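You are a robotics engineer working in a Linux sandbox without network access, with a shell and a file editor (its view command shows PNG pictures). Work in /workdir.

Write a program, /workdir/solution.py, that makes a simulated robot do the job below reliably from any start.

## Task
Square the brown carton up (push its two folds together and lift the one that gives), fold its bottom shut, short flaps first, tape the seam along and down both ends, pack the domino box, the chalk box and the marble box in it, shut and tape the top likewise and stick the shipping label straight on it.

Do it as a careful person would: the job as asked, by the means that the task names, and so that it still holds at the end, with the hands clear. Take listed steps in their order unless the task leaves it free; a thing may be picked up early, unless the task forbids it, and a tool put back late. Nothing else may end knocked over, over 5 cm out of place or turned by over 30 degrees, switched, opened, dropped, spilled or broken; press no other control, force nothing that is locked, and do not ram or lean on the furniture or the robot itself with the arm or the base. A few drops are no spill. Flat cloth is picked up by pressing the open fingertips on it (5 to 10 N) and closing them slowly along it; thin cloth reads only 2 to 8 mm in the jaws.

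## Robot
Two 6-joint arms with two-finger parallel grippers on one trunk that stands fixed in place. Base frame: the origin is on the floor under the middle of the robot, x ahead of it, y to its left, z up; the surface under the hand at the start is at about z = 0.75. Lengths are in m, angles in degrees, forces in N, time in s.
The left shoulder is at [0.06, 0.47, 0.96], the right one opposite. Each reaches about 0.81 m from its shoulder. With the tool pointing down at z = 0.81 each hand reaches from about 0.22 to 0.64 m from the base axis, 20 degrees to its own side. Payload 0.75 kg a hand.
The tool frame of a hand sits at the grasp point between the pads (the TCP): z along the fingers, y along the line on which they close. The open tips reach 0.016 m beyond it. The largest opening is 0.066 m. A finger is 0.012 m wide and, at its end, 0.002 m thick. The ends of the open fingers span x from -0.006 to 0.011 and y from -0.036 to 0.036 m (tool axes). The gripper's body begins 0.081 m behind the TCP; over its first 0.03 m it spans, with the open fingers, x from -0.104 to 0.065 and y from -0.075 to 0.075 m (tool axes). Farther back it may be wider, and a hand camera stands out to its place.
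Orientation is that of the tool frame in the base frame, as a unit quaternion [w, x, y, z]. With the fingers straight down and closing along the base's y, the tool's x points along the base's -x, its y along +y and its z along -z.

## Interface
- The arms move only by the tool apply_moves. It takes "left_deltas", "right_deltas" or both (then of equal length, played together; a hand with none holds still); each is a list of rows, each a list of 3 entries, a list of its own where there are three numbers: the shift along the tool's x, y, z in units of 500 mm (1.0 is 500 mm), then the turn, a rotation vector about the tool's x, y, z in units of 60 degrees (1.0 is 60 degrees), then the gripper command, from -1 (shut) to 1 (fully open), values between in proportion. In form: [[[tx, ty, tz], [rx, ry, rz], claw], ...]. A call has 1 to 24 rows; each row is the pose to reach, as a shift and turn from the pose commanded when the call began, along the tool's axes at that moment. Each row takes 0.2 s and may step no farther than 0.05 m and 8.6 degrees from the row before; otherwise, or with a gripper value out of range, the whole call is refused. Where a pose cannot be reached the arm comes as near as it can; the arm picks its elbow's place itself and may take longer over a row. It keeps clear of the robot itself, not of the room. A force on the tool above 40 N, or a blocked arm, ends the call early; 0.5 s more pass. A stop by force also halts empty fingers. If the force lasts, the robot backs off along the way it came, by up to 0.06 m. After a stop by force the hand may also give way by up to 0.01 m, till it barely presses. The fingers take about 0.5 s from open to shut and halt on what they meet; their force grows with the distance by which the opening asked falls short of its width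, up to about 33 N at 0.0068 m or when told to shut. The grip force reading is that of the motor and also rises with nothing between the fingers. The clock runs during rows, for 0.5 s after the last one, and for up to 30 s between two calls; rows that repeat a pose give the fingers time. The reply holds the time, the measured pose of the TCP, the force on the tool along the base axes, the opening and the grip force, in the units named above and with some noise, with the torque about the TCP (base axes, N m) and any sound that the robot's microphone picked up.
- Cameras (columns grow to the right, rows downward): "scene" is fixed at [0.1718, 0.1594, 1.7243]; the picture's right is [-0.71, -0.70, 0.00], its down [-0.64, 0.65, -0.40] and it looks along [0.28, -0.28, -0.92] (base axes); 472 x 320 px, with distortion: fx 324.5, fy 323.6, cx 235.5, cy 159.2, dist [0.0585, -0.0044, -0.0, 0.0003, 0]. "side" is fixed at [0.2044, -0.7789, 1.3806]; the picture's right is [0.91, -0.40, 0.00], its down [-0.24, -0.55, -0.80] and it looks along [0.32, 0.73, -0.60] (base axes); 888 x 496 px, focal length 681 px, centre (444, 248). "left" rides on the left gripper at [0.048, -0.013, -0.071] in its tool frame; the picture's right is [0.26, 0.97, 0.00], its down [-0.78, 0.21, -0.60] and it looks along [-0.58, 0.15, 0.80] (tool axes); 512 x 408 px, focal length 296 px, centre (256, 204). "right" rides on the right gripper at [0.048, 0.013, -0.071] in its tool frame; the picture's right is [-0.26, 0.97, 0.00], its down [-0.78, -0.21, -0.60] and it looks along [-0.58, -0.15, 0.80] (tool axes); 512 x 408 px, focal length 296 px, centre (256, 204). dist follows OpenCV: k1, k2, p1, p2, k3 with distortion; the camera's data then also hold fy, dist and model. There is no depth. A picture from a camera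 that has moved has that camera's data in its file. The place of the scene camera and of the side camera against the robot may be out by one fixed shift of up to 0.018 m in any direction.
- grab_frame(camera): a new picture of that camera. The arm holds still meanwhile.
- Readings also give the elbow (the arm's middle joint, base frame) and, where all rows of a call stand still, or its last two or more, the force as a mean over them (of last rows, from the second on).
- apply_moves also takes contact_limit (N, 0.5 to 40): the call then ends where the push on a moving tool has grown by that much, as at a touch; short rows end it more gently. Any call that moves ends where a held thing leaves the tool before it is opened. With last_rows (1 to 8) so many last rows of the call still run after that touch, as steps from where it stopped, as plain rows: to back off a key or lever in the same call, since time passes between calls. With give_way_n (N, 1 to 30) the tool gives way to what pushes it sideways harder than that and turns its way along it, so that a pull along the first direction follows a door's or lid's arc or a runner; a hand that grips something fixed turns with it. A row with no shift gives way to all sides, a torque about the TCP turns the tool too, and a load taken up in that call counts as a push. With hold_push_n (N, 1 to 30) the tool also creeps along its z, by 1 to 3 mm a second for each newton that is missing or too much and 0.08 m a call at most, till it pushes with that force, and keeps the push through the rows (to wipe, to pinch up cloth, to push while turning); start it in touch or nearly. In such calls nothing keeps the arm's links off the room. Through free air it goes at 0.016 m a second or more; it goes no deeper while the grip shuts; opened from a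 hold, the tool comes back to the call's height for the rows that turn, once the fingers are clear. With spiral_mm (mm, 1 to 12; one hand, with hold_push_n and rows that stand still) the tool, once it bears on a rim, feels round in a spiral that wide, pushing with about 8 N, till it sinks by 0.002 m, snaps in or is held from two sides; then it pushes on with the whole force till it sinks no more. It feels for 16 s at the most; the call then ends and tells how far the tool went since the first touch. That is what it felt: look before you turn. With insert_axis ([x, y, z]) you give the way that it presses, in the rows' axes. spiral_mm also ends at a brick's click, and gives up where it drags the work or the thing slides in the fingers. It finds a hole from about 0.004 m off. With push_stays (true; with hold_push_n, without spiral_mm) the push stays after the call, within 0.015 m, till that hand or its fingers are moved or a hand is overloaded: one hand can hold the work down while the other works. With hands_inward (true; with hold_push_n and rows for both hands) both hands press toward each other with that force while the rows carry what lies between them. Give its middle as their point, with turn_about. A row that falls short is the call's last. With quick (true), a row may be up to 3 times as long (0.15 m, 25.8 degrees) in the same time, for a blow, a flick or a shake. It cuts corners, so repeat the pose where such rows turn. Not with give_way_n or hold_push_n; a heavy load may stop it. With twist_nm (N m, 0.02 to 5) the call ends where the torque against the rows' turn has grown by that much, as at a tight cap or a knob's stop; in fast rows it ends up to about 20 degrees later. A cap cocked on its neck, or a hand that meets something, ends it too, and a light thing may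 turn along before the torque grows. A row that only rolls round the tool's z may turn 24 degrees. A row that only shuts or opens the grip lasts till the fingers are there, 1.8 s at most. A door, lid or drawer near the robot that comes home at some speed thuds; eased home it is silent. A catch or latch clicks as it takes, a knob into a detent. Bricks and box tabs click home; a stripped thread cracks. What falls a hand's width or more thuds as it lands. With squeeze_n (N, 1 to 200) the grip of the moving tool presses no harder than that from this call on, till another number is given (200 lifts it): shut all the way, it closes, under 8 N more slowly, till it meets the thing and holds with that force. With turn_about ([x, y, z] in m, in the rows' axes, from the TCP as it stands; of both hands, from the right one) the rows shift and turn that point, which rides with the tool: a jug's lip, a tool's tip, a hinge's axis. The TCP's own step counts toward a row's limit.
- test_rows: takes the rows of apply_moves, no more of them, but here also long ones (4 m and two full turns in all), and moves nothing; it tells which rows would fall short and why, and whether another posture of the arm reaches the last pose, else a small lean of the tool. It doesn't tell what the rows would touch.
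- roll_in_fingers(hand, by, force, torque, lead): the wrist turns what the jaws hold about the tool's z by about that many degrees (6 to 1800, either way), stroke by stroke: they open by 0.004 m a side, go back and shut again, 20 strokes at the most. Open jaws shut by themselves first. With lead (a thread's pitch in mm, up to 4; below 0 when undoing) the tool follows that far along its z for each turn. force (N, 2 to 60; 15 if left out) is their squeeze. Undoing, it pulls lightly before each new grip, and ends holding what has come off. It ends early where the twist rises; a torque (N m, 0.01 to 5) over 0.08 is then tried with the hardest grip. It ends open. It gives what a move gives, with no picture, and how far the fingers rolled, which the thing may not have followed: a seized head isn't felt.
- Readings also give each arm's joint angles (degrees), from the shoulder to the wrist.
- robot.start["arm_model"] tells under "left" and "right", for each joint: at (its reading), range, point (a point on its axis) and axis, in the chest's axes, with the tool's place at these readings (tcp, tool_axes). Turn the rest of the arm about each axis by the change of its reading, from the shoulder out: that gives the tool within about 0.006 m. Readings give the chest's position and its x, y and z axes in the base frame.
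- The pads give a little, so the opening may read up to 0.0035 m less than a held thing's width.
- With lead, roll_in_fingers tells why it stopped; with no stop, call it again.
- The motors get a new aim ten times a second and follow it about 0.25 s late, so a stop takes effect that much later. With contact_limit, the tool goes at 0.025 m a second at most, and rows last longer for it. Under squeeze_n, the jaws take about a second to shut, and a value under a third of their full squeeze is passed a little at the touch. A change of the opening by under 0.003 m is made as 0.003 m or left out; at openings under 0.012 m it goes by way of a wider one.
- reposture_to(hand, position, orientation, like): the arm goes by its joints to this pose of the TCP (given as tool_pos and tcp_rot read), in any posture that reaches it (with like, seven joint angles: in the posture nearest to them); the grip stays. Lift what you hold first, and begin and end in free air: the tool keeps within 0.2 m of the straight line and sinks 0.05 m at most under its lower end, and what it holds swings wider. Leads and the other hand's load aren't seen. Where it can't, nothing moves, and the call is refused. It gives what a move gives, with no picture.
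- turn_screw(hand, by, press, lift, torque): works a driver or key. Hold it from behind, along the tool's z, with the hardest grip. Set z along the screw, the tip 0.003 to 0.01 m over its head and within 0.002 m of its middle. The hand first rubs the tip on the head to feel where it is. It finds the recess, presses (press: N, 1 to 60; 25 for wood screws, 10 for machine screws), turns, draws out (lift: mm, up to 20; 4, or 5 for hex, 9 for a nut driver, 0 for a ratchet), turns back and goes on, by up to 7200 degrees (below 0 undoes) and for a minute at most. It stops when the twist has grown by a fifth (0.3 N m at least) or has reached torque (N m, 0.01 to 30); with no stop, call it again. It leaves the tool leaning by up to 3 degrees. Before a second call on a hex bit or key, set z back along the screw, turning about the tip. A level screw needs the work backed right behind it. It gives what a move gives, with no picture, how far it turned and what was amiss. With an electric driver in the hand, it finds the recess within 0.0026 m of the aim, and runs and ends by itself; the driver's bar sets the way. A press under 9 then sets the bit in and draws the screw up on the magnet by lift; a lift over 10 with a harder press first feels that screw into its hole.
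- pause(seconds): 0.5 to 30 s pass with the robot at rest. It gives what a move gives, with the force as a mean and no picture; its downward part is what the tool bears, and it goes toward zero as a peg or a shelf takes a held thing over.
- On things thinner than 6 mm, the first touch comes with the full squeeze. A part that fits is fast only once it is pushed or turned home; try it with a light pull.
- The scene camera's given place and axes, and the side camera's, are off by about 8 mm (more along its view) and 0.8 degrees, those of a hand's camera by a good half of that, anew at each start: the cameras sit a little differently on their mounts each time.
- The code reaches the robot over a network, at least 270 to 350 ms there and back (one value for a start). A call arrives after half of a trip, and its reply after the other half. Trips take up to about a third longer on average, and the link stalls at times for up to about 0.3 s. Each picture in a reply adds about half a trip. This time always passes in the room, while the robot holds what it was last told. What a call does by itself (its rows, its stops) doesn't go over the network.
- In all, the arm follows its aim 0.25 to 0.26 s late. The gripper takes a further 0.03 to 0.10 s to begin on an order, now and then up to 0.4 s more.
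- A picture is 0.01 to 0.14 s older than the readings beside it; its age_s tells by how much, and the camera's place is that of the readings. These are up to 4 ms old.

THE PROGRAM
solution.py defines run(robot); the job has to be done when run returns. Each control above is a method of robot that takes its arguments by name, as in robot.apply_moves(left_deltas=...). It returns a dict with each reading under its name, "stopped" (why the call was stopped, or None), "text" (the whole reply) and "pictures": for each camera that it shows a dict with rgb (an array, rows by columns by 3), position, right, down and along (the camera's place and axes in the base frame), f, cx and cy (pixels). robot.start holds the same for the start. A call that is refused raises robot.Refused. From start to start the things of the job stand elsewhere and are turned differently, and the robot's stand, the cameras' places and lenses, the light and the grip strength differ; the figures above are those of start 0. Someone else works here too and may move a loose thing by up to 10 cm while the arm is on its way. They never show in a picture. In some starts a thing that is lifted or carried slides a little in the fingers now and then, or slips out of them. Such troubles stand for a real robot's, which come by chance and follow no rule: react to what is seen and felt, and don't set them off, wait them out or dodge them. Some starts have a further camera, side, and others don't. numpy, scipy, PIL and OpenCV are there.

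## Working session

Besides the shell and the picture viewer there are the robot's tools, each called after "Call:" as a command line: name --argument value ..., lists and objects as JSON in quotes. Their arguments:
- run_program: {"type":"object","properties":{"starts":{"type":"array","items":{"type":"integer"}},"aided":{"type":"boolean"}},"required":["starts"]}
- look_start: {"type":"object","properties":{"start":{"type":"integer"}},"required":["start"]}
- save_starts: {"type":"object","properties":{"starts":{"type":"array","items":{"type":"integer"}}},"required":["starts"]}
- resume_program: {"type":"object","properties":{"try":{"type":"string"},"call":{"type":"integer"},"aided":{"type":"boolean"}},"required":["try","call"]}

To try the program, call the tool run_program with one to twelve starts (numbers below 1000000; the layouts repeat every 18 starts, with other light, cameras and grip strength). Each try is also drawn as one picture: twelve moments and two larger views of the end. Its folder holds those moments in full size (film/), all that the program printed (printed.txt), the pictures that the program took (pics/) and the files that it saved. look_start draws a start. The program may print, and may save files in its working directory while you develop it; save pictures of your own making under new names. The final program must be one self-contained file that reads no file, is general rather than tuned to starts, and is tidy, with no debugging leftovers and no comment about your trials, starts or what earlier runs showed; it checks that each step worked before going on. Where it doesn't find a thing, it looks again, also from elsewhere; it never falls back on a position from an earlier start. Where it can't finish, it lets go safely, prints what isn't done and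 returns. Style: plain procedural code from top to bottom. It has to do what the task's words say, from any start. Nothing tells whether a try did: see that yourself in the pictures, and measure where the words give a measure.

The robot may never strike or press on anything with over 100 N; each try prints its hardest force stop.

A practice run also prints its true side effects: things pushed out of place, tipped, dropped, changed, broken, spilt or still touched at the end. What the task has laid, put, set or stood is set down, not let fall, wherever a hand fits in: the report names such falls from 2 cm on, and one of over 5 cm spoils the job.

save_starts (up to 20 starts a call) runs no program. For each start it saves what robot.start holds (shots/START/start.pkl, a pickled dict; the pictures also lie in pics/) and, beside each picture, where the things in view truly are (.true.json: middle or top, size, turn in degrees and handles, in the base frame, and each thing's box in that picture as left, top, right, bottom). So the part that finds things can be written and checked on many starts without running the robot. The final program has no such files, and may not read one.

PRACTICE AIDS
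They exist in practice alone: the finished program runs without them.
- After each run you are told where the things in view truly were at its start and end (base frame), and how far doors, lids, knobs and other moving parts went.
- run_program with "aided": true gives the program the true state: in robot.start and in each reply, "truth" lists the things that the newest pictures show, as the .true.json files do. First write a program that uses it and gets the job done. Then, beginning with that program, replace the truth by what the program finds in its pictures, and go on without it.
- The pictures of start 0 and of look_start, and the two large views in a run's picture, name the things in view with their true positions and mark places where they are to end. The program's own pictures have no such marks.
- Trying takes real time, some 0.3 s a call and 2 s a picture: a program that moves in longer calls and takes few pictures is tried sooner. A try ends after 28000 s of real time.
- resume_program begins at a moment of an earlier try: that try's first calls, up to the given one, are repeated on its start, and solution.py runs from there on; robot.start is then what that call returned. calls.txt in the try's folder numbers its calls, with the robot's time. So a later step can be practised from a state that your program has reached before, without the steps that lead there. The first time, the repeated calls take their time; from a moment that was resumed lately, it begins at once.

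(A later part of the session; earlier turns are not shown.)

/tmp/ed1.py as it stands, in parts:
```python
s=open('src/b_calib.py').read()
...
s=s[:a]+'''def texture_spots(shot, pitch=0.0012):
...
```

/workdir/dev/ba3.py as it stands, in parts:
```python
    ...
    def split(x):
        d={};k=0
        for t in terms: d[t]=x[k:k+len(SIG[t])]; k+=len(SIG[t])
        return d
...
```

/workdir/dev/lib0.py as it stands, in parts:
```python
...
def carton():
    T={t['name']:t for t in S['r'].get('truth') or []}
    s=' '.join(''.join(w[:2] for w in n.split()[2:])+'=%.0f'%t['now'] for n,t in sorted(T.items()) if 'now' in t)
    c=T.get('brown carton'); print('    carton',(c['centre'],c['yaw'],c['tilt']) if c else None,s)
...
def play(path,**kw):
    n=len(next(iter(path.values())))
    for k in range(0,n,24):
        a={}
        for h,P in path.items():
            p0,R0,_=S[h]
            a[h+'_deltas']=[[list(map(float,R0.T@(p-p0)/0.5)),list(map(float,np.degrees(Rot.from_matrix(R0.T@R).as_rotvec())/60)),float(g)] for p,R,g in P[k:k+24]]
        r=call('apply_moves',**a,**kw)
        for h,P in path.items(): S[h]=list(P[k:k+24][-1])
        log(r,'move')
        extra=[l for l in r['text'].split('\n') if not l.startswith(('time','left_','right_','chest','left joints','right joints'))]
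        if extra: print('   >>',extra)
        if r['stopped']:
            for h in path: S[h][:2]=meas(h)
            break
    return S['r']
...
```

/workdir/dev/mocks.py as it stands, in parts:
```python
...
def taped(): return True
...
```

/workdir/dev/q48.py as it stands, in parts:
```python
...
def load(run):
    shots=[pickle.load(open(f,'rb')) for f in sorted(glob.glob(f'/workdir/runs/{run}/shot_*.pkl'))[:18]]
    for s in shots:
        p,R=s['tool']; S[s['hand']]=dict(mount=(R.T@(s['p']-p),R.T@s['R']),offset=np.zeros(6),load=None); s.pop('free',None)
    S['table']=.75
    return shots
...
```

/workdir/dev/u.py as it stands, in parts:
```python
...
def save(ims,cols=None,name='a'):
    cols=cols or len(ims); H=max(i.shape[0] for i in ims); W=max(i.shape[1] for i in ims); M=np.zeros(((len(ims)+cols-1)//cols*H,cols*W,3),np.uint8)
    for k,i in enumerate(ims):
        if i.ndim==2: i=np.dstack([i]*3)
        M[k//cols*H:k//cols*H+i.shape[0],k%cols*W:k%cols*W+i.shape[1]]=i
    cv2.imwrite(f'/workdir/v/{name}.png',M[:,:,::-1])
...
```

View /tmp/m.png

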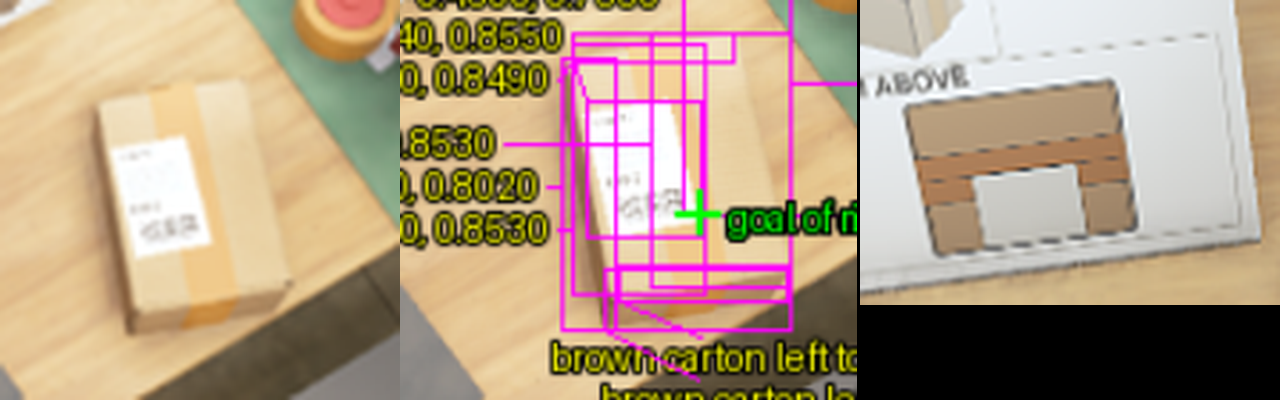

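Call:
run_program --starts '[279,292,305,318,331,344]'

```text
start 279: the program ran to its end; ended at 1297 s after 545 calls; force stops 0; side effects: none; picture: runs/122_start279/film.png
truly, at the start (base frame, m): brown carton middle [0.416, -0.11, 0.752], turned -106.0 degrees; domino box middle [0.249, 0.155, 0.773], turned -93.0 degrees; brown carton inside top [0.373, -0.097, 0.829], turned -106.0 degrees; chalk box middle [0.339, 0.13, 0.77], turned -86.0 degrees; marble box middle [0.344, 0.24, 0.778], turned -82.0 degrees; shipping label middle [0.464, 0.155, 0.831], turned -90.0 degrees; black packing board middle [0.364, 0.19, 0.753], turned -90.0 degrees; brown carton left bottom flap middle [0.344, -0.053, 0.758], turned to 0.0 degrees (shut 90.0, open 0.0); label feeder middle [0.49, 0.155, 0.793], turned -90.0 degrees; brown carton front bottom flap middle [0.33, -0.086, 0.752], turned to 0.1 degrees (shut 90.0, open 0.0); brown carton left wall middle [0.425, -0.076, 0.759], turned to 2.0 degrees (shut 90.0, open 0.0); brown carton back bottom flap middle [0.29, -0.23, 0.761], turned to 0.0 degrees (shut 90.0, open 0.0); brown carton back wall middle [0.375, -0.254, 0.761], turned to 178.0 degrees (shut 90.0, open 0.0); brown carton left top flap middle [0.507, -0.099, 0.759], turned to 0.0 degrees (shut 90.0, open 0.0); brown carton front top flap middle [0.501, -0.134, 0.752], turned to 0.0 degrees (shut 90.0, open 0.0); brown carton right bottom flap middle [0.284, -0.265, 0.755], turned to 0.0 degrees (shut 90.0, open 0.0)
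truly, at the end (base frame, m): brown carton middle [0.448, -0.256, 0.876], turned -9.0 degrees; domino box middle [0.249, 0.155, 0.773], turned -93.0 degrees; brown carton inside top [0.459, -0.18, 0.921], turned -9.0 degrees; chalk box middle [0.339, 0.13, 0.77], turned -86.0 degrees; marble box middle [0.344, 0.24, 0.778], turned -82.0 degrees; shipping label middle [0.464, 0.155, 0.831], turned -90.0 degrees; brown carton left bottom flap middle [0.389, -0.171, 0.923], turned to 89.9 degrees (shut 90.0, open 0.0); brown carton front bottom flap middle [0.453, -0.219, 0.927], turned to 90.2 degrees (shut 90.0, open 0.0); brown carton left wall middle [0.352, -0.164, 0.876], turned to 87.9 degrees (shut 90.0, open 0.0); red tape gun middle [0.376, -0.473, 0.785], turned 7.0 degrees; green side board middle [0.364, -0.49, 0.753], turned -90.0 degrees; brown carton front top flap middle [0.447, -0.257, 0.788], turned to -1.0 degrees (shut 90.0, open 0.0); brown carton left top flap middle [0.351, -0.164, 0.791], turned to -1.4 degrees (shut 90.0, open 0.0); brown carton back bottom flap middle [0.471, -0.143, 0.927], turned to 90.2 degrees (shut 90.0, open 0.0); brown carton right bottom flap middle [0.535, -0.191, 0.923], turned to 89.9 degrees (shut 90.0, open 0.0); black packing board middle [0.364, 0.19, 0.753], turned -90.0 degrees
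truly, parts that move: brown carton left bottom flap turns from 90 (shut) to 0 (open) degrees: 0 at the start, 0 to 102.8 on the way, 89.9 at the end; brown carton front bottom flap turns from 90 (shut) to 0 (open) degrees: 0.1 at the start, -0.9 to 90.3 on the way, 90.2 at the end; brown carton left wall turns from 90 (shut) to 0 (open) degrees: 2 at the start, 2 to 135 on the way, 87.9 at the end; brown carton back bottom flap turns from 90 (shut) to 0 (open) degrees: 0 at the start, -1.6 to 90.3 on the way, 90.2 at the end; brown carton back wall turns from 90 (shut) to 0 (open) degrees: 178 at the start, 45 to 178 on the way, 92.1 at the end; brown carton left top flap turns from 90 (shut) to 0 (open) degrees: 0 at the start, -2.1 to 0 on the way, -1.4 at the end; brown carton front top flap turns from 90 (shut) to 0 (open) degrees: 0 at the start, -2.9 to 2.2 on the way, -1 at the end; brown carton right bottom flap turns from 90 (shut) to 0 (open) degrees: 0 at the start, 0 to 105.1 on the way, 89.9 at the end
Not done: shutting and taping the bottom; packing the boxes; shutting and taping the top; sticking the label on. Reason: the tape does not lie along all of the seam.

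start 292: the program ran to its end; ended at 1324 s after 614 calls; force stops 0; side effects: none; picture: runs/122_start292/film.png
truly, at the start (base frame, m): domino box middle [0.402, 0.13, 0.773], turned -86.0 degrees; brown carton inside top [0.422, -0.116, 0.828], turned -122.0 degrees; chalk box middle [0.494, 0.117, 0.77], turned -79.0 degrees; marble box middle [0.486, 0.226, 0.778], turned -75.0 degrees; shipping label middle [0.615, 0.157, 0.831], turned -83.0 degrees; brown carton front bottom flap middle [0.384, -0.092, 0.752], turned to 0.0 degrees (shut 90.0, open 0.0); brown carton left bottom flap middle [0.406, -0.064, 0.758], turned to 0.0 degrees (shut 90.0, open 0.0); brown carton back bottom flap middle [0.305, -0.22, 0.761], turned to 0.0 degrees (shut 90.0, open 0.0); brown carton left wall middle [0.478, -0.109, 0.758], turned to 2.0 degrees (shut 90.0, open 0.0); brown carton right bottom flap middle [0.29, -0.252, 0.754], turned to -0.0 degrees (shut 90.0, open 0.0); brown carton back wall middle [0.381, -0.266, 0.761], turned to 178.0 degrees (shut 90.0, open 0.0); black packing board middle [0.512, 0.179, 0.753], turned -83.0 degrees; brown carton right wall middle [0.362, -0.296, 0.754], turned to 2.0 degrees (shut 90.0, open 0.0); brown carton left top flap middle [0.55, -0.154, 0.758], turned to 0.0 degrees (shut 90.0, open 0.0); brown carton front top flap middle [0.535, -0.186, 0.752], turned to 0.0 degrees (shut 90.0, open 0.0); brown carton back top flap middle [0.456, -0.313, 0.761], turned to 0.0 degrees (shut 90.0, open 0.0)
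truly, at the end (base frame, m): brown carton middle [0.359, -0.233, 0.802], turned 157.0 degrees; domino box middle [0.356, -0.144, 0.774], turned 157.0 degrees; brown carton inside top [0.389, -0.162, 0.758], turned 157.0 degrees; chalk box middle [0.354, -0.145, 0.805], turned -23.0 degrees; marble box middle [0.452, -0.191, 0.78], turned -23.0 degrees; shipping label middle [0.396, -0.132, 0.855], turned -111.0 degrees; brown carton front top flap middle [0.374, -0.197, 0.853], turned to 90.2 degrees (shut 90.0, open 0.0); brown carton right top flap middle [0.319, -0.13, 0.849], turned to 89.9 degrees (shut 90.0, open 0.0); brown carton left top flap middle [0.453, -0.191, 0.849], turned to 89.9 degrees (shut 90.0, open 0.0); brown carton back top flap middle [0.398, -0.124, 0.853], turned to 90.3 degrees (shut 90.0, open 0.0); brown carton front bottom flap middle [0.374, -0.197, 0.752], turned to 90.0 degrees (shut 90.0, open 0.0); brown carton right wall middle [0.283, -0.117, 0.802], turned to 87.4 degrees (shut 90.0, open 0.0); brown carton left wall middle [0.489, -0.204, 0.802], turned to 87.4 degrees (shut 90.0, open 0.0); brown carton right bottom flap middle [0.319, -0.13, 0.755], turned to 89.7 degrees (shut 90.0, open 0.0); brown carton left bottom flap middle [0.453, -0.191, 0.755], turned to 89.7 degrees (shut 90.0, open 0.0); red tape gun middle [0.473, -0.549, 0.785], turned 13.0 degrees
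truly, parts that move: brown carton front bottom flap turns from 90 (shut) to 0 (open) degrees: 0 at the start, -1.5 to 90.3 on the way, 90 at the end; brown carton left bottom flap turns from 90 (shut) to 0 (open) degrees: 0 at the start, 0 to 101.9 on the way, 89.7 at the end; brown carton back bottom flap turns from 90 (shut) to 0 (open) degrees: 0 at the start, -2.5 to 90.3 on the way, 90 at the end; brown carton left wall turns from 90 (shut) to 0 (open) degrees: 2 at the start, 2 to 135 on the way, 87.4 at the end; brown carton right bottom flap turns from 90 (shut) to 0 (open) degrees: -0 at the start, -0 to 103.2 on the way, 89.7 at the end; brown carton back wall turns from 90 (shut) to 0 (open) degrees: 178 at the start, 45 to 178 on the way, 92.6 at the end; brown carton right wall turns from 90 (shut) to 0 (open) degrees: 2 at the start, 2 to 135 on the way, 87.4 at the end; brown carton left top flap turns from 90 (shut) to 0 (open) degrees: 0 at the start, 0 to 104.8 on the way, 89.9 at the end
The carton is packed, taped and labelled.

start 305: the program ran to its end; ended at 1359 s after 600 calls; force stops 0; side effects: none; picture: runs/122_start305/film.png
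truly, at the start (base frame, m): brown carton middle [0.336, -0.197, 0.752], turned -83.0 degrees; domino box middle [0.254, 0.068, 0.773], turned -89.0 degrees; brown carton inside top [0.292, -0.202, 0.828], turned -83.0 degrees; chalk box middle [0.345, 0.048, 0.77], turned -82.0 degrees; marble box middle [0.343, 0.159, 0.778], turned -78.0 degrees; shipping label middle [0.468, 0.081, 0.831], turned -86.0 degrees; black packing board middle [0.366, 0.11, 0.753], turned -86.0 degrees; label feeder middle [0.494, 0.083, 0.793], turned -86.0 degrees; brown carton left wall middle [0.332, -0.162, 0.758], turned to 2.0 degrees (shut 90.0, open 0.0); brown carton back wall middle [0.354, -0.346, 0.761], turned to 178.0 degrees (shut 90.0, open 0.0); brown carton left top flap middle [0.416, -0.152, 0.758], turned to 0.0 degrees (shut 90.0, open 0.0); brown carton front top flap middle [0.424, -0.186, 0.752], turned to 0.0 degrees (shut 90.0, open 0.0); brown carton left bottom flap middle [0.247, -0.173, 0.758], turned to 0.0 degrees (shut 90.0, open 0.0); brown carton front bottom flap middle [0.248, -0.208, 0.752], turned to 0.0 degrees (shut 90.0, open 0.0); brown carton back top flap middle [0.443, -0.335, 0.761], turned to 0.0 degrees (shut 90.0, open 0.0); brown carton back bottom flap middle [0.266, -0.357, 0.761], turned to 0.0 degrees (shut 90.0, open 0.0)
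truly, at the end (base frame, m): brown carton middle [0.372, -0.233, 0.802], turned 156.0 degrees; domino box middle [0.369, -0.148, 0.774], turned 156.0 degrees; brown carton inside top [0.403, -0.163, 0.758], turned 156.0 degrees; chalk box middle [0.368, -0.149, 0.805], turned -24.0 degrees; marble box middle [0.466, -0.193, 0.78], turned 66.0 degrees; shipping label middle [0.408, -0.135, 0.855], turned -113.0 degrees; brown carton front top flap middle [0.387, -0.198, 0.853], turned to 90.2 degrees (shut 90.0, open 0.0); brown carton right top flap middle [0.333, -0.131, 0.849], turned to 90.0 degrees (shut 90.0, open 0.0); brown carton left top flap middle [0.467, -0.193, 0.849], turned to 90.0 degrees (shut 90.0, open 0.0); red tape gun middle [0.366, -0.568, 0.785], turned 12.0 degrees; brown carton back top flap middle [0.412, -0.125, 0.853], turned to 90.3 degrees (shut 90.0, open 0.0); brown carton front bottom flap middle [0.387, -0.198, 0.752], turned to 90.0 degrees (shut 90.0, open 0.0); brown carton right wall middle [0.297, -0.117, 0.802], turned to 87.5 degrees (shut 90.0, open 0.0); brown carton left wall middle [0.502, -0.206, 0.802], turned to 87.5 degrees (shut 90.0, open 0.0); green side board middle [0.364, -0.59, 0.753], turned -90.0 degrees; brown carton right bottom flap middle [0.333, -0.131, 0.755], turned to 89.7 degrees (shut 90.0, open 0.0)
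truly, parts that move: brown carton left wall turns from 90 (shut) to 0 (open) degrees: 2 at the start, 2 to 135 on the way, 87.5 at the end; brown carton back wall turns from 90 (shut) to 0 (open) degrees: 178 at the start, 45 to 178 on the way, 92.5 at the end; brown carton left top flap turns from 90 (shut) to 0 (open) degrees: 0 at the start, 0 to 104 on the way, 90 at the end; brown carton front top flap turns from 90 (shut) to 0 (open) degrees: 0 at the start, -65.7 to 90.3 on the way, 90.2 at the end; brown carton left bottom flap turns from 90 (shut) to 0 (open) degrees: 0 at the start, 0 to 101.7 on the way, 89.7 at the end; brown carton front bottom flap turns from 90 (shut) to 0 (open) degrees: 0 at the start, -1.5 to 90.3 on the way, 90 at the end; brown carton back top flap turns from 90 (shut) to 0 (open) degrees: 0 at the start, -53.8 to 90.4 on the way, 90.3 at the end; brown carton back bottom flap turns from 90 (shut) to 0 (open) degrees: 0 at the start, -1.5 to 90.3 on the way, 90 at the end
The carton is packed, taped and labelled.

start 318: the program ran to its end; ended at 1501 s after 636 calls; force stops 5, the hardest at 59 N; side effects: parcel gun mat was pushed out of place; domino box was let fall 5 cm into its place; chalk box was let fall 3 cm into its place; picture: runs/122_start318/film.png
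truly, at the start (base frame, m): brown carton middle [0.424, -0.092, 0.752], turned -88.0 degrees; domino box middle [0.375, 0.133, 0.773], turned -85.0 degrees; brown carton inside top [0.38, -0.094, 0.828], turned -88.0 degrees; chalk box middle [0.468, 0.121, 0.77], turned -78.0 degrees; marble box middle [0.457, 0.231, 0.778], turned -74.0 degrees; shipping label middle [0.588, 0.164, 0.831], turned -82.0 degrees; black packing board middle [0.484, 0.184, 0.753], turned -82.0 degrees; brown carton front bottom flap middle [0.336, -0.095, 0.752], turned to 0.0 degrees (shut 90.0, open 0.0); brown carton left bottom flap middle [0.338, -0.06, 0.758], turned to 0.0 degrees (shut 90.0, open 0.0); brown carton left wall middle [0.423, -0.057, 0.758], turned to 2.0 degrees (shut 90.0, open 0.0); brown carton back bottom flap middle [0.342, -0.245, 0.761], turned to 0.0 degrees (shut 90.0, open 0.0); brown carton back wall middle [0.43, -0.242, 0.761], turned to 178.0 degrees (shut 90.0, open 0.0); brown carton right bottom flap middle [0.347, -0.28, 0.754], turned to -0.0 degrees (shut 90.0, open 0.0); label feeder middle [0.614, 0.167, 0.793], turned -82.0 degrees; brown carton left top flap middle [0.508, -0.053, 0.758], turned to 0.0 degrees (shut 90.0, open 0.0); brown carton right wall middle [0.432, -0.277, 0.754], turned to 2.0 degrees (shut 90.0, open 0.0)
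truly, at the end (base frame, m): brown carton middle [0.447, -0.519, 0.802], turned -167.0 degrees; domino box middle [0.404, -0.455, 0.774], turned -166.0 degrees; brown carton inside top [0.43, -0.444, 0.758], turned -167.0 degrees; chalk box middle [0.406, -0.458, 0.805], turned 13.0 degrees; marble box middle [0.408, 0.313, 0.776], turned -96.0 degrees; shipping label middle [0.588, 0.163, 0.831], turned -82.0 degrees; brown carton right top flap middle [0.319, -0.47, 0.887], turned to 1.2 degrees (shut 90.0, open 0.0); brown carton back top flap middle [0.408, -0.374, 0.891], turned to 5.7 degrees (shut 90.0, open 0.0); brown carton right wall middle [0.318, -0.47, 0.802], turned to 87.5 degrees (shut 90.0, open 0.0); brown carton back wall middle [0.407, -0.371, 0.802], turned to 92.5 degrees (shut 90.0, open 0.0); brown carton front top flap middle [0.452, -0.539, 0.885], turned to -33.0 degrees (shut 90.0, open 0.0); brown carton right bottom flap middle [0.355, -0.46, 0.755], turned to 89.7 degrees (shut 90.0, open 0.0); brown carton left top flap middle [0.536, -0.42, 0.887], turned to 0.4 degrees (shut 90.0, open 0.0); brown carton back bottom flap middle [0.416, -0.408, 0.752], turned to 90.0 degrees (shut 90.0, open 0.0); brown carton front bottom flap middle [0.439, -0.482, 0.752], turned to 90.0 degrees (shut 90.0, open 0.0); brown carton left wall middle [0.536, -0.42, 0.802], turned to 87.5 degrees (shut 90.0, open 0.0)
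truly, parts that move: brown carton front bottom flap turns from 90 (shut) to 0 (open) degrees: 0 at the start, -1.5 to 90.3 on the way, 90 at the end; brown carton left bottom flap turns from 90 (shut) to 0 (open) degrees: 0 at the start, 0 to 104.9 on the way, 89.7 at the end; brown carton left wall turns from 90 (shut) to 0 (open) degrees: 2 at the start, 2 to 135 on the way, 87.5 at the end; brown carton back bottom flap turns from 90 (shut) to 0 (open) degrees: 0 at the start, -1.9 to 90.3 on the way, 90 at the end; brown carton back wall turns from 90 (shut) to 0 (open) degrees: 178 at the start, 45 to 178 on the way, 92.5 at the end; brown carton right bottom flap turns from 90 (shut) to 0 (open) degrees: -0 at the start, -0 to 105.7 on the way, 89.7 at the end; brown carton left top flap turns from 90 (shut) to 0 (open) degrees: 0 at the start, 0 to 0.4 on the way, 0.4 at the end; brown carton right wall turns from 90 (shut) to 0 (open) degrees: 2 at the start, 2 to 135 on the way, 87.5 at the end
Not done: packing the boxes; shutting and taping the top; sticking the label on. Reason: the marble box is not in the carton.

start 331: the program ran to its end; ended at 1331 s after 602 calls; force stops 0; side effects: none; picture: runs/122_start331/film.png
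truly, at the start (base frame, m): brown carton middle [0.47, -0.075, 0.752], turned -90.0 degrees; domino box middle [0.349, 0.155, 0.773], turned -93.0 degrees; brown carton inside top [0.425, -0.075, 0.828], turned -90.0 degrees; chalk box middle [0.439, 0.13, 0.77], turned -86.0 degrees; marble box middle [0.444, 0.24, 0.778], turned -82.0 degrees; shipping label middle [0.564, 0.155, 0.831], turned -90.0 degrees; brown carton front bottom flap middle [0.381, -0.075, 0.752], turned to 0.0 degrees (shut 90.0, open 0.0); brown carton left bottom flap middle [0.385, -0.04, 0.758], turned to 0.0 degrees (shut 90.0, open 0.0); brown carton back bottom flap middle [0.381, -0.225, 0.761], turned to 0.0 degrees (shut 90.0, open 0.0); brown carton left wall middle [0.47, -0.04, 0.758], turned to 2.0 degrees (shut 90.0, open 0.0); brown carton right bottom flap middle [0.385, -0.26, 0.754], turned to -0.0 degrees (shut 90.0, open 0.0); brown carton back wall middle [0.47, -0.225, 0.761], turned to 178.0 degrees (shut 90.0, open 0.0); black packing board middle [0.464, 0.19, 0.753], turned -90.0 degrees; brown carton right wall middle [0.47, -0.26, 0.754], turned to 2.0 degrees (shut 90.0, open 0.0); brown carton left top flap middle [0.555, -0.04, 0.758], turned to 0.0 degrees (shut 90.0, open 0.0); brown carton front top flap middle [0.559, -0.075, 0.752], turned to 0.0 degrees (shut 90.0, open 0.0)
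truly, at the end (base frame, m): brown carton middle [0.424, -0.1, 0.802], turned -27.0 degrees; domino box middle [0.36, -0.152, 0.774], turned 153.0 degrees; brown carton inside top [0.389, -0.168, 0.758], turned -27.0 degrees; chalk box middle [0.359, -0.151, 0.805], turned -27.0 degrees; marble box middle [0.451, -0.201, 0.78], turned -117.0 degrees; shipping label middle [0.402, -0.137, 0.855], turned -115.0 degrees; brown carton back top flap middle [0.368, -0.201, 0.853], turned to 90.2 degrees (shut 90.0, open 0.0); brown carton back wall middle [0.351, -0.235, 0.802], turned to 88.6 degrees (shut 90.0, open 0.0); brown carton left top flap middle [0.322, -0.135, 0.849], turned to 89.9 degrees (shut 90.0, open 0.0); brown carton right top flap middle [0.454, -0.2, 0.849], turned to 89.9 degrees (shut 90.0, open 0.0); brown carton front top flap middle [0.407, -0.134, 0.853], turned to 90.2 degrees (shut 90.0, open 0.0); brown carton back bottom flap middle [0.368, -0.201, 0.752], turned to 90.0 degrees (shut 90.0, open 0.0); brown carton left wall middle [0.288, -0.117, 0.802], turned to 91.4 degrees (shut 90.0, open 0.0); red tape gun middle [0.471, -0.474, 0.785], turned 9.0 degrees; brown carton right wall middle [0.487, -0.219, 0.802], turned to 91.4 degrees (shut 90.0, open 0.0); green side board middle [0.464, -0.49, 0.753], turned -90.0 degrees
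truly, parts that move: brown carton front bottom flap turns from 90 (shut) to 0 (open) degrees: 0 at the start, 0 to 90.4 on the way, 90 at the end; brown carton left bottom flap turns from 90 (shut) to 0 (open) degrees: 0 at the start, 0 to 104.8 on the way, 89.7 at the end; brown carton back bottom flap turns from 90 (shut) to 0 (open) degrees: 0 at the start, -1.5 to 90.3 on the way, 90 at the end; brown carton left wall turns from 90 (shut) to 0 (open) degrees: 2 at the start, 2 to 135 on the way, 91.4 at the end; brown carton right bottom flap turns from 90 (shut) to 0 (open) degrees: -0 at the start, -0 to 111.5 on the way, 89.7 at the end; brown carton back wall turns from 90 (shut) to 0 (open) degrees: 178 at the start, 45 to 178 on the way, 88.6 at the end; brown carton right wall turns from 90 (shut) to 0 (open) degrees: 2 at the start, 2 to 135 on the way, 91.4 at the end; brown carton left top flap turns from 90 (shut) to 0 (open) degrees: 0 at the start, 0 to 103.7 on the way, 89.9 at the end
The carton is packed, taped and labelled.

start 344: the program ran to its end; ended at 1318 s after 593 calls; force stops 0; side effects: none; picture: runs/122_start344/film.png
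truly, at the start (base frame, m): brown carton middle [0.44, -0.13, 0.752], turned -105.0 degrees; domino box middle [0.317, 0.127, 0.773], turned -94.0 degrees; brown carton inside top [0.397, -0.118, 0.828], turned -105.0 degrees; chalk box middle [0.407, 0.101, 0.77], turned -87.0 degrees; marble box middle [0.414, 0.21, 0.778], turned -83.0 degrees; shipping label middle [0.532, 0.123, 0.831], turned -91.0 degrees; brown carton left bottom flap middle [0.367, -0.073, 0.758], turned to 0.0 degrees (shut 90.0, open 0.0); brown carton front bottom flap middle [0.354, -0.106, 0.752], turned to 0.0 degrees (shut 90.0, open 0.0); brown carton left wall middle [0.449, -0.096, 0.758], turned to 2.0 degrees (shut 90.0, open 0.0); brown carton back bottom flap middle [0.314, -0.251, 0.761], turned to 0.0 degrees (shut 90.0, open 0.0); brown carton back wall middle [0.4, -0.274, 0.761], turned to 178.0 degrees (shut 90.0, open 0.0); brown carton right bottom flap middle [0.309, -0.286, 0.754], turned to -0.0 degrees (shut 90.0, open 0.0); brown carton right wall middle [0.391, -0.308, 0.754], turned to 2.0 degrees (shut 90.0, open 0.0); brown carton left top flap middle [0.531, -0.118, 0.758], turned to 0.0 degrees (shut 90.0, open 0.0); brown carton front top flap middle [0.525, -0.153, 0.752], turned to 0.0 degrees (shut 90.0, open 0.0); black packing board middle [0.433, 0.16, 0.753], turned -91.0 degrees
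truly, at the end (base frame, m): brown carton middle [0.357, -0.233, 0.802], turned 157.0 degrees; domino box middle [0.358, -0.147, 0.774], turned -24.0 degrees; brown carton inside top [0.387, -0.163, 0.758], turned 157.0 degrees; chalk box middle [0.353, -0.146, 0.805], turned -23.0 degrees; marble box middle [0.453, -0.193, 0.78], turned -114.0 degrees; shipping label middle [0.396, -0.132, 0.855], turned -112.0 degrees; brown carton front top flap middle [0.372, -0.198, 0.853], turned to 90.1 degrees (shut 90.0, open 0.0); brown carton right top flap middle [0.318, -0.131, 0.849], turned to 89.9 degrees (shut 90.0, open 0.0); brown carton left top flap middle [0.452, -0.192, 0.849], turned to 89.9 degrees (shut 90.0, open 0.0); brown carton back top flap middle [0.398, -0.125, 0.853], turned to 90.2 degrees (shut 90.0, open 0.0); brown carton front bottom flap middle [0.372, -0.198, 0.752], turned to 90.0 degrees (shut 90.0, open 0.0); brown carton right wall middle [0.282, -0.117, 0.802], turned to 87.9 degrees (shut 90.0, open 0.0); red tape gun middle [0.427, -0.537, 0.785], turned 12.0 degrees; brown carton left wall middle [0.488, -0.206, 0.802], turned to 87.9 degrees (shut 90.0, open 0.0); brown carton right bottom flap middle [0.318, -0.131, 0.755], turned to 89.7 degrees (shut 90.0, open 0.0); green side board middle [0.42, -0.554, 0.753], turned -89.0 degrees
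truly, parts that move: brown carton left bottom flap turns from 90 (shut) to 0 (open) degrees: 0 at the start, 0 to 101.1 on the way, 89.7 at the end; brown carton front bottom flap turns from 90 (shut) to 0 (open) degrees: 0 at the start, -1.5 to 90.3 on the way, 90 at the end; brown carton left wall turns from 90 (shut) to 0 (open) degrees: 2 at the start, 2 to 135 on the way, 87.9 at the end; brown carton back bottom flap turns from 90 (shut) to 0 (open) degrees: 0 at the start, -1.7 to 90.3 on the way, 90 at the end; brown carton back wall turns from 90 (shut) to 0 (open) degrees: 178 at the start, 45 to 178 on the way, 92.1 at the end; brown carton right bottom flap turns from 90 (shut) to 0 (open) degrees: -0 at the start, -0 to 100.7 on the way, 89.7 at the end; brown carton right wall turns from 90 (shut) to 0 (open) degrees: 2 at the start, 2 to 135 on the way, 87.9 at the end; brown carton left top flap turns from 90 (shut) to 0 (open) degrees: 0 at the start, 0 to 103.4 on the way, 89.9 at the end
The carton is packed, taped and labelled.
```

View /workdir/runs/122_start318/film.png

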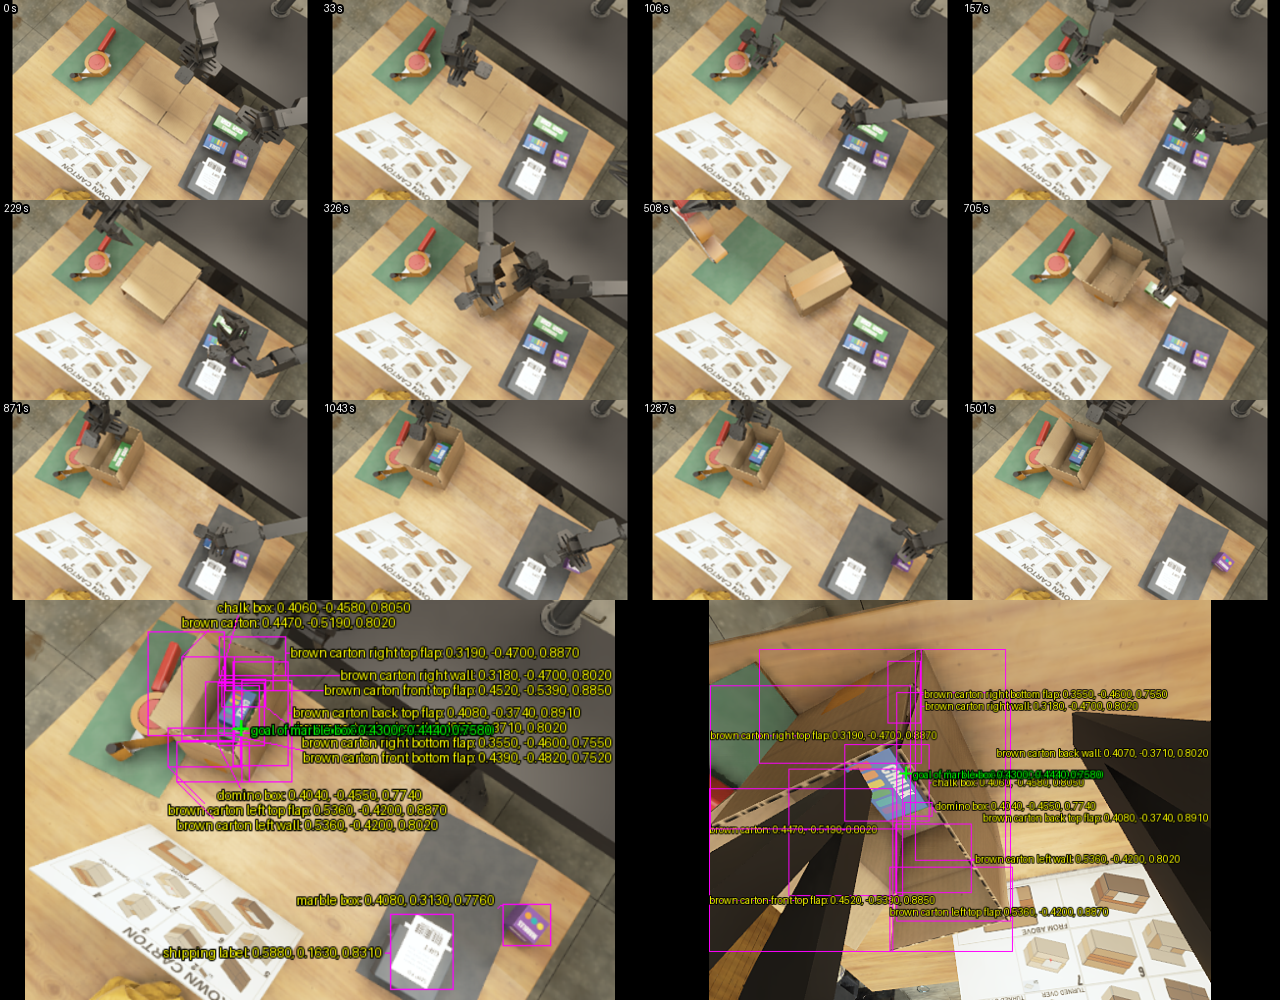

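```bash
cd /workdir; cat > dev/mont.py <<'E'
import sys,glob
from PIL import Image,ImageDraw
run,a,b=sys.argv[1],int(sys.argv[2]),int(sys.argv[3]); cols=int(sys.argv[4]) if len(sys.argv)>4 else 5
fs=[f for f in sorted(glob.glob('runs/%s/pics/*.png'%run)) if a<=int(f.split('/')[-1].split('_')[0])<=b]
w=1400//cols; h=w*408//512
W=Image.new('RGB',(w*cols,h*((len(fs)+cols-1)//cols)))
for i,f in enumerate(fs):
    im=Image.open(f).convert('RGB').resize((w,h),Image.LANCZOS); ImageDraw.Draw(im).text((4,4),f.split('/')[-1][:-4],fill=(255,255,0)); W.paste(im,(i%cols*w,i//cols*h))
W.save('/tmp/m.png'); print(len(fs))
E
ls runs/122_start279/pics/*.png | sed 's/.*\///;s/.png//;s/_left/L/;s/_right/R/' | tr '\n' ' '; echo; ls runs/122_start318/pics/*.png | sed 's/.*\///;s/.png//;s/_left/L/;s/_right/R/' | tr '\n' ' '
```

```text
000L 000R 000_scene 000_side 006L 007R 011L 012R 015L 017R 021L 022R 026L 027R 031L 032R 036L 037R 041L 042R 046L 047R 053L 055R 070L 072R 101L 105R 110R 114L 116R 130L 134R 137R 141L 143R 154L 158R 204R 209R 222R 225L 234R 238L 290L 294R 297L 300R 308R 312R 325R 328L 337R 341L 391L 395R 399L 402R 409R 413R 426R 429L 437R 441L 494L 498R 501L 504R 512R 516R 528R 531L 540R 544L 590L 594R 597L 600R 
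000L 000R 000_scene 000_side 006L 007R 011L 012R 015L 017R 021L 022R 026L 027R 031L 032R 036L 037R 041L 042R 046L 047R 052L 055R 070L 072R 101L 105R 110R 114L 116R 130L 134R 137R 141L 143R 154L 158R 204R 209R 222R 225L 234R 238L 278L 282R 285L 288R 305L 309R 314L 316R 326L 329R 338L 342R 345L 358R 366L 385R 388L 391R 393R 396R 399L 402L 406L 409L 412L 415L 418R 421R 424R 427R 436L 448R 450R 453L 468R 477L 489R 491R 494R 497R 500R 504L 511L 514L 517L 521L 528L 531L 534L 537L 545L 548L 551L 554L 557L 560L 564L 572L 575L 578L 581L 585L 588L 591L 599L 602L 605L 608L 616L 619L 622L 625L 632L 635L 639L 642L 645L 648L 651L 659L 662L 665L 669L 672L 675L 678L 686L 689L 692L 
```

```bash
cd /workdir; python dev/mont.py 122_start318 326 427 6; awk '$1>=308 && $1<=350' runs/122_start318/calls.txt | sed 's/ s / /;s/apply_moves/m/' | tr '\n' ';'
```

```text
22
308 697.0 m;309 700.8 m;310 704.8 m;311 706.2 pause;312 706.6 grab_frame;313 708.2 m;314 710.1 m;315 712.4 m;316 718.1 m;317 719.6 m;318 723.0 m;319 724.4 pause;320 724.7 grab_frame;321 727.8 m;322 728.9 reposture_to;323 730.0 reposture_to;324 733.1 m;325 734.1 reposture_to;326 735.2 reposture_to;327 736.8 m;328 737.9 reposture_to;329 738.9 reposture_to;330 741.1 m;331 742.2 reposture_to;332 743.3 reposture_to;333 744.9 m;334 746.4 m;335 747.4 m;336 749.5 m;337 750.8 pause;338 751.2 grab_frame;339 754.4 m;340 755.8 pause;341 756.1 grab_frame;342 758.7 m;343 760.0 pause;344 760.4 grab_frame;345 762.8 pause;346 763.2 grab_frame;347 766.4 m;348 767.8 pause;349 768.2 grab_frame;350 774.2 m;
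```

View /tmp/m.png

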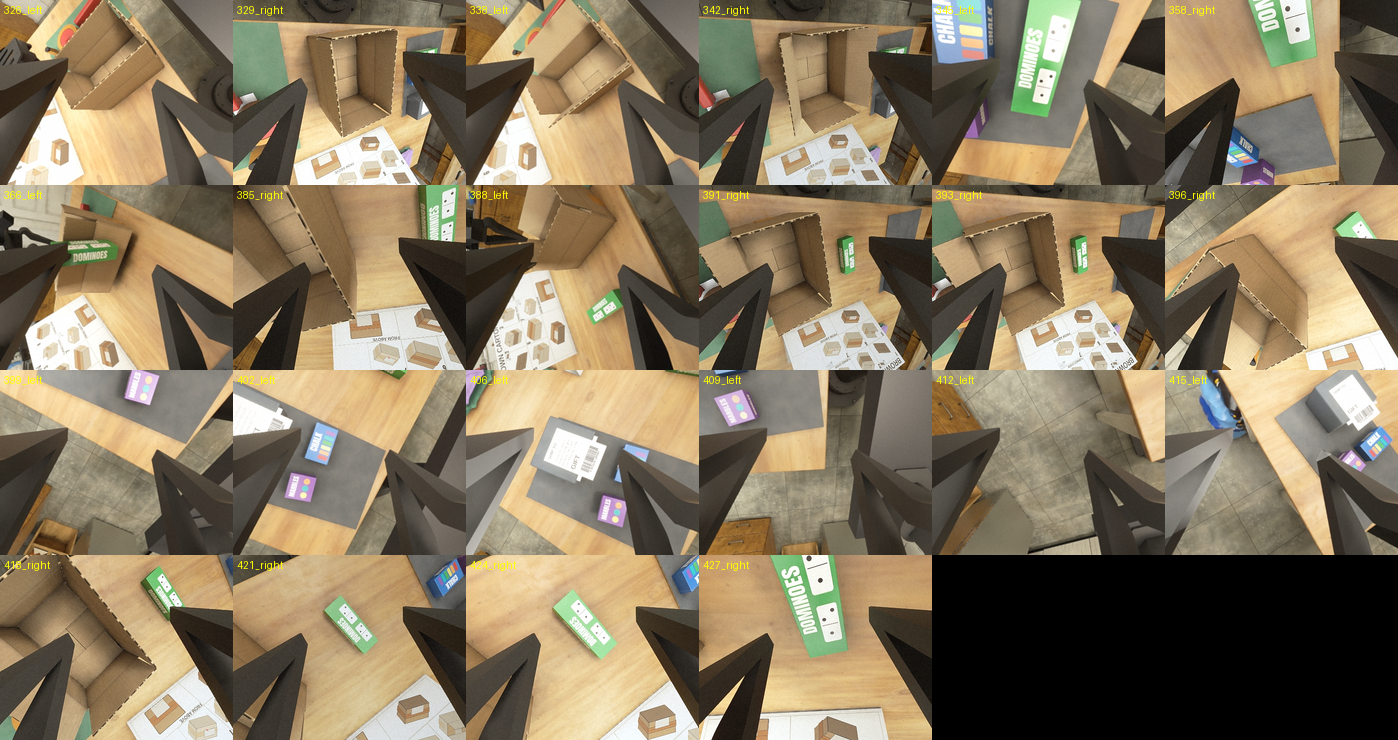

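```bash
cd /workdir; sed -n '/^def see_carton/,/^def reach_for/p' src/f_look.py; sed -n '/^def locate/,/^def [a-z_]*(/p' src/e_things.py; python - <<'E'
import json,numpy as np,cv2
out=[]
for n in ('338_left','366_left'):
    j=json.load(open('runs/122_start318/pics/%s.json'%n)); im=cv2.imread('runs/122_start318/pics/%s.png'%n)
    if n[1]=='3': print(list(j))
    p=np.array(j['position']); R=np.array([j['right'],j['down'],j['along']])
    def pr(P): c=R@(np.array(P)-p); return tuple(np.round(c[:2]/c[2]*j['f']+[j['cx'],j['cy']]).astype(int))
    im=(255*(im/255)**0.7).astype(np.uint8)
    for z in (.75,.852):
        c=[(.285,-.185,z),(.505,-.185,z),(.505,-.335,z),(.285,-.335,z)]
        for a,b in zip(c,c[1:]+c[:1]): cv2.line(im,pr(a),pr(b),(255,255,0),1)
    out.append(im)
cv2.imwrite('/tmp/m.png',np.hstack(out))
E
```

```text
def see_carton(hands=HANDS, flaps=(), shear=False, guesses=(), end_on=False):
    """Look at the carton and correct its place, the angles of the given flaps and, if asked, that of its walls."""
    model, x = model_of('carton'), S['things']['carton']
    points, hands = points_of('carton')[::6], [hand for hand in hands if idle(hand)]
    steps = np.r_[0.001, 0.001, 0.0004, 0.4, 0, 0, 0.6 * shear, [1.0 * (k in flaps) for k in range(NEAR, NEAR + 8)]]
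    shots = [look(hand, points, 0.4, 32, unit([-0.3, -SIDE[hand], 0])) for hand in hands]
    if end_on or x[TILT] > 45:
        shots.append(look(hands[-1], points, 0.36, 60, -X))
    for side, reach in ((-X, 0.12), (None, 0.2), (None, 0.2), (-X, 0.2)):
        places = [x, *guesses] + [place for guess in (x, *guesses) for place in edge_places(
            shots, 'carton', guess, guess[YAW] + np.arange(-150 * reach, 151 * reach, 6), reach, 3 if guess is x else 1)]
        found = best_fit('carton', shots, places, steps)[0]
        for k in flaps:
            found[k] = flap_angle(shots, found, k, np.arange(-72, 91 if x[k] > 45 else 70, 3))
        found, strength, total = refine(shots, model, found, steps, others_than('carton'), (1.6, 1.2, 0.9))
        if strength > 0.9 and total > 100:
            S['things']['carton'] = found
            return shots
        shots.append(look(hands[len(shots) % len(hands)], points, 0.42, 10 * len(shots), side))
    raise Failed('the carton was not seen where it should be')


def still_there(name, hands):
    """Check from where the hands are that a thing has not moved, and correct its place. If it has, find it anew."""
    x, shots = S['things'][name], [still_picture(hand) for hand in hands]
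    steps = np.r_[0.001, 0.001, 0, 0.4, np.zeros(len(x) - 4)]
    found, strength, _ = best_fit(name, shots, [x], steps)
    rival = best_fit(name, shots, edge_places(shots, name, x, x[YAW] + np.arange(-12, 13, 6), 0.1, 3), steps)[1]
    near = norm(found[:2] - x[:2]) < 0.008 and abs(found[YAW] - x[YAW]) < 5
    if near and strength > max(0.5 if name == 'carton' else 1.6, 0.85 * rival):
        S['things'][name] = found
        return True
    if name == 'carton':
        see_carton()
    else:
        find(name)
    return False


def approach(hand, options, poses_of):
    """Take a hand to the first pose of the option that suits its arm best; the earlier ones are preferred."""
    option, way = choose(hand, [(0.15 * k, option) for k, option in enumerate(options)], poses_of, room('carton'))
    travel(hand, way[0], poses_of(option)[0][2])
    return option


def reach_for(name, hand, options, poses_of):
def locate(name, shots):
    """True, with its place noted, if a box, the label or the gun shows clearly in the pictures."""
    x, strength, total = likeliest(name, shots)
    if strength > 1.9 and total > 30:
        S['things'][name] = x
        return True
    return False
['position', 'right', 'down', 'along', 'f', 'cx', 'cy', 'age_s']
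```

View /tmp/m.png

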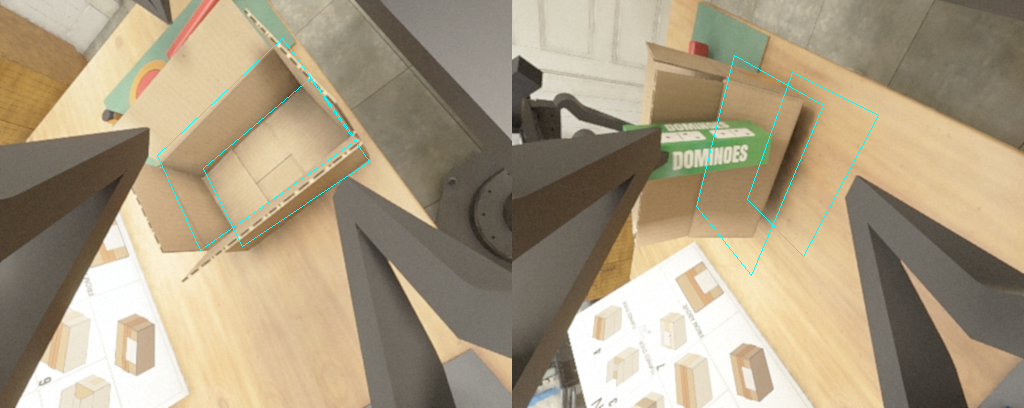

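```bash
cd /workdir; python - <<'E'
from PIL import Image
W=Image.new('RGB',(1230,327))
for i,n in enumerate(('345_left','358_right','427_right')): W.paste(Image.open('runs/122_start318/pics/%s.png'%n).resize((410,327)),(410*i,0))
W.save('/tmp/m.png')
E
mkdir -p dev/keep; cp -r runs/122_start318/pics dev/keep/p318; cp -r runs/122_start279/pics dev/keep/p279
sed -n '/^TOPS/,/^$/p' src/e_things.py;  sed -n '/^def best_fit/,/^def locate/p' src/e_things.py; grep -n "^def " src/e_things.py src/d_vision.py | cut -d: -f3 | tr '\n' ' '
```

```text
TOPS = {        # hue, height, patches of that hue, the turn after which these look alike, and after which the thing does
    'domino box': (124, 0.034, [(0, 0, 0.14, 0.05)], 180, 180),
    'chalk box': (214, 0.028, [(0, 0, 0.09, 0.054)], 180, 180),
    'marble box': (277, 0.045, [(0, 0, 0.055, 0.055)], 90, 90),
    'label': (None, LABEL[2], [(0, 0, 0.114, 0.076)], 180, 360),
    'gun': (0, 0.047, [(0, 0, 0.068, 0.068), (*HANDLE[:2], 0.13, 0.024)], 360, 360)}

def best_fit(name, shots, guesses, steps):
    """The fit with most edge strength from several guesses: place, mean strength, total strength."""
    model, others = model_of(name), others_than(name)
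    fits = [refine(best_shots(shots, model(guess), 6), model, guess, steps, others, (3, 1.6)) for guess in guesses]
    if not fits:
        return None, 0, 0
    x = max(fits, key=lambda fit: fit[1] * fit[2])[0]
    return refine(best_shots(shots, model(x), 6), model, x, steps, others, (1.6, 1.2, 0.9))


def likeliest(name, shots):
    """The likeliest place of a box, the label or the gun in pictures, with its edges' mean and total strength."""
    hue, top, patches, alike, same = TOPS[name]
    z = S['things'][name][2] if name in S['things'] else S['table'] + BOARD
    model, guesses = model_of(name), [S['things'][name]] if name in S['things'] else []
    for x, y, yaw in colour_places(shots, hue, z + top, patches, range(0, alike, 10), 4):
        for guess in np.array([[x, y, z, yaw + more] for more in range(0, same, alike)]):
            guesses += edge_places(best_shots(shots, model(guess), 4), name, guess, guess[YAW] + np.arange(-24, 25, 4), 0.008, 2)
    return best_fit(name, shots, guesses, [0.001, 0.001, 0.0005, 0.8])


def locate(name, shots):
def rectangle(x0, x1, y0, y1, z) def carton_axes(x) def carton_blocks(x) def model_of(name) def shape_at(name) def others_than(name) def best_fit(name, shots, guesses, steps) def likeliest(name, shots) def locate(name, shots) def line_edges(*corners, piece=0.02) def ring_edges(centre, radius, count, first=0, last=360) def block_edges(box) def shape_of(blocks) def moved(shape, p, R) def hidden(eye, points, blocks) def free_view(shot) def near_card(shot) def slopes(shot, blur, card=False) def sample(image, pixels) def edge_strength(shot, steps, ends, samples=4, most=1.0) def in_sight(shot, shape, others=()) def best_shots(shots, shape, count) def distinct(found, keep, angle) def edge_places(shots, name, guess, yaws, reach,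 keep, bare=0.0) def coloured(shot, hue) def bare_round(points) def colour_map(shots, hue, z) def colour_places(shots, hue, z, patches, yaws, keep) def refine(shots, model, guess, steps, others=(), blurs=(3, 1.6, 1.2, 0.9)) 
```

View /tmp/m.png

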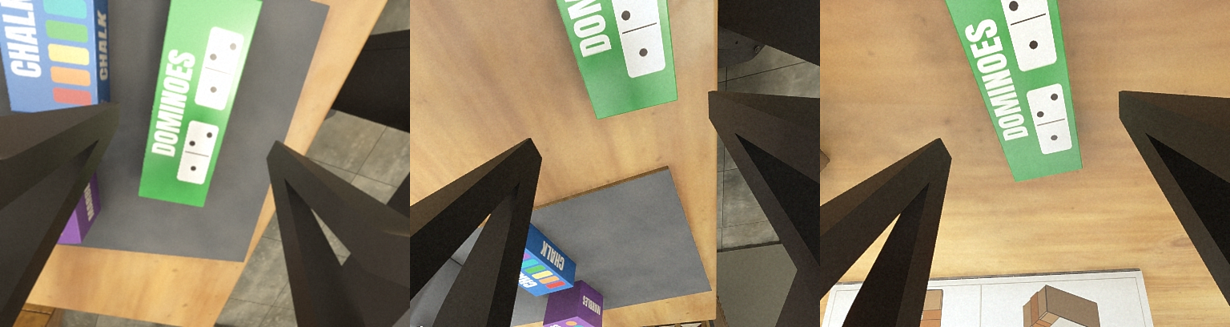

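```bash
cd /workdir
python - <<'E'
from PIL import Image,ImageDraw
ns='290_left 294_right 297_left 300_right 391_left 395_right 399_left 402_right 590_left 594_right 597_left 600_right'.split()
W=Image.new('RGB',(1440,861))
for i,n in enumerate(ns):
    im=Image.open('runs/122_start279/pics/%s.png'%n).convert('RGB').resize((360,287),Image.LANCZOS); ImageDraw.Draw(im).text((4,4),n,fill=(255,255,0)); W.paste(im,(360*(i%4),287*(i//4)))
W.save('/tmp/m.png')
E
```

```text
(no output)
```

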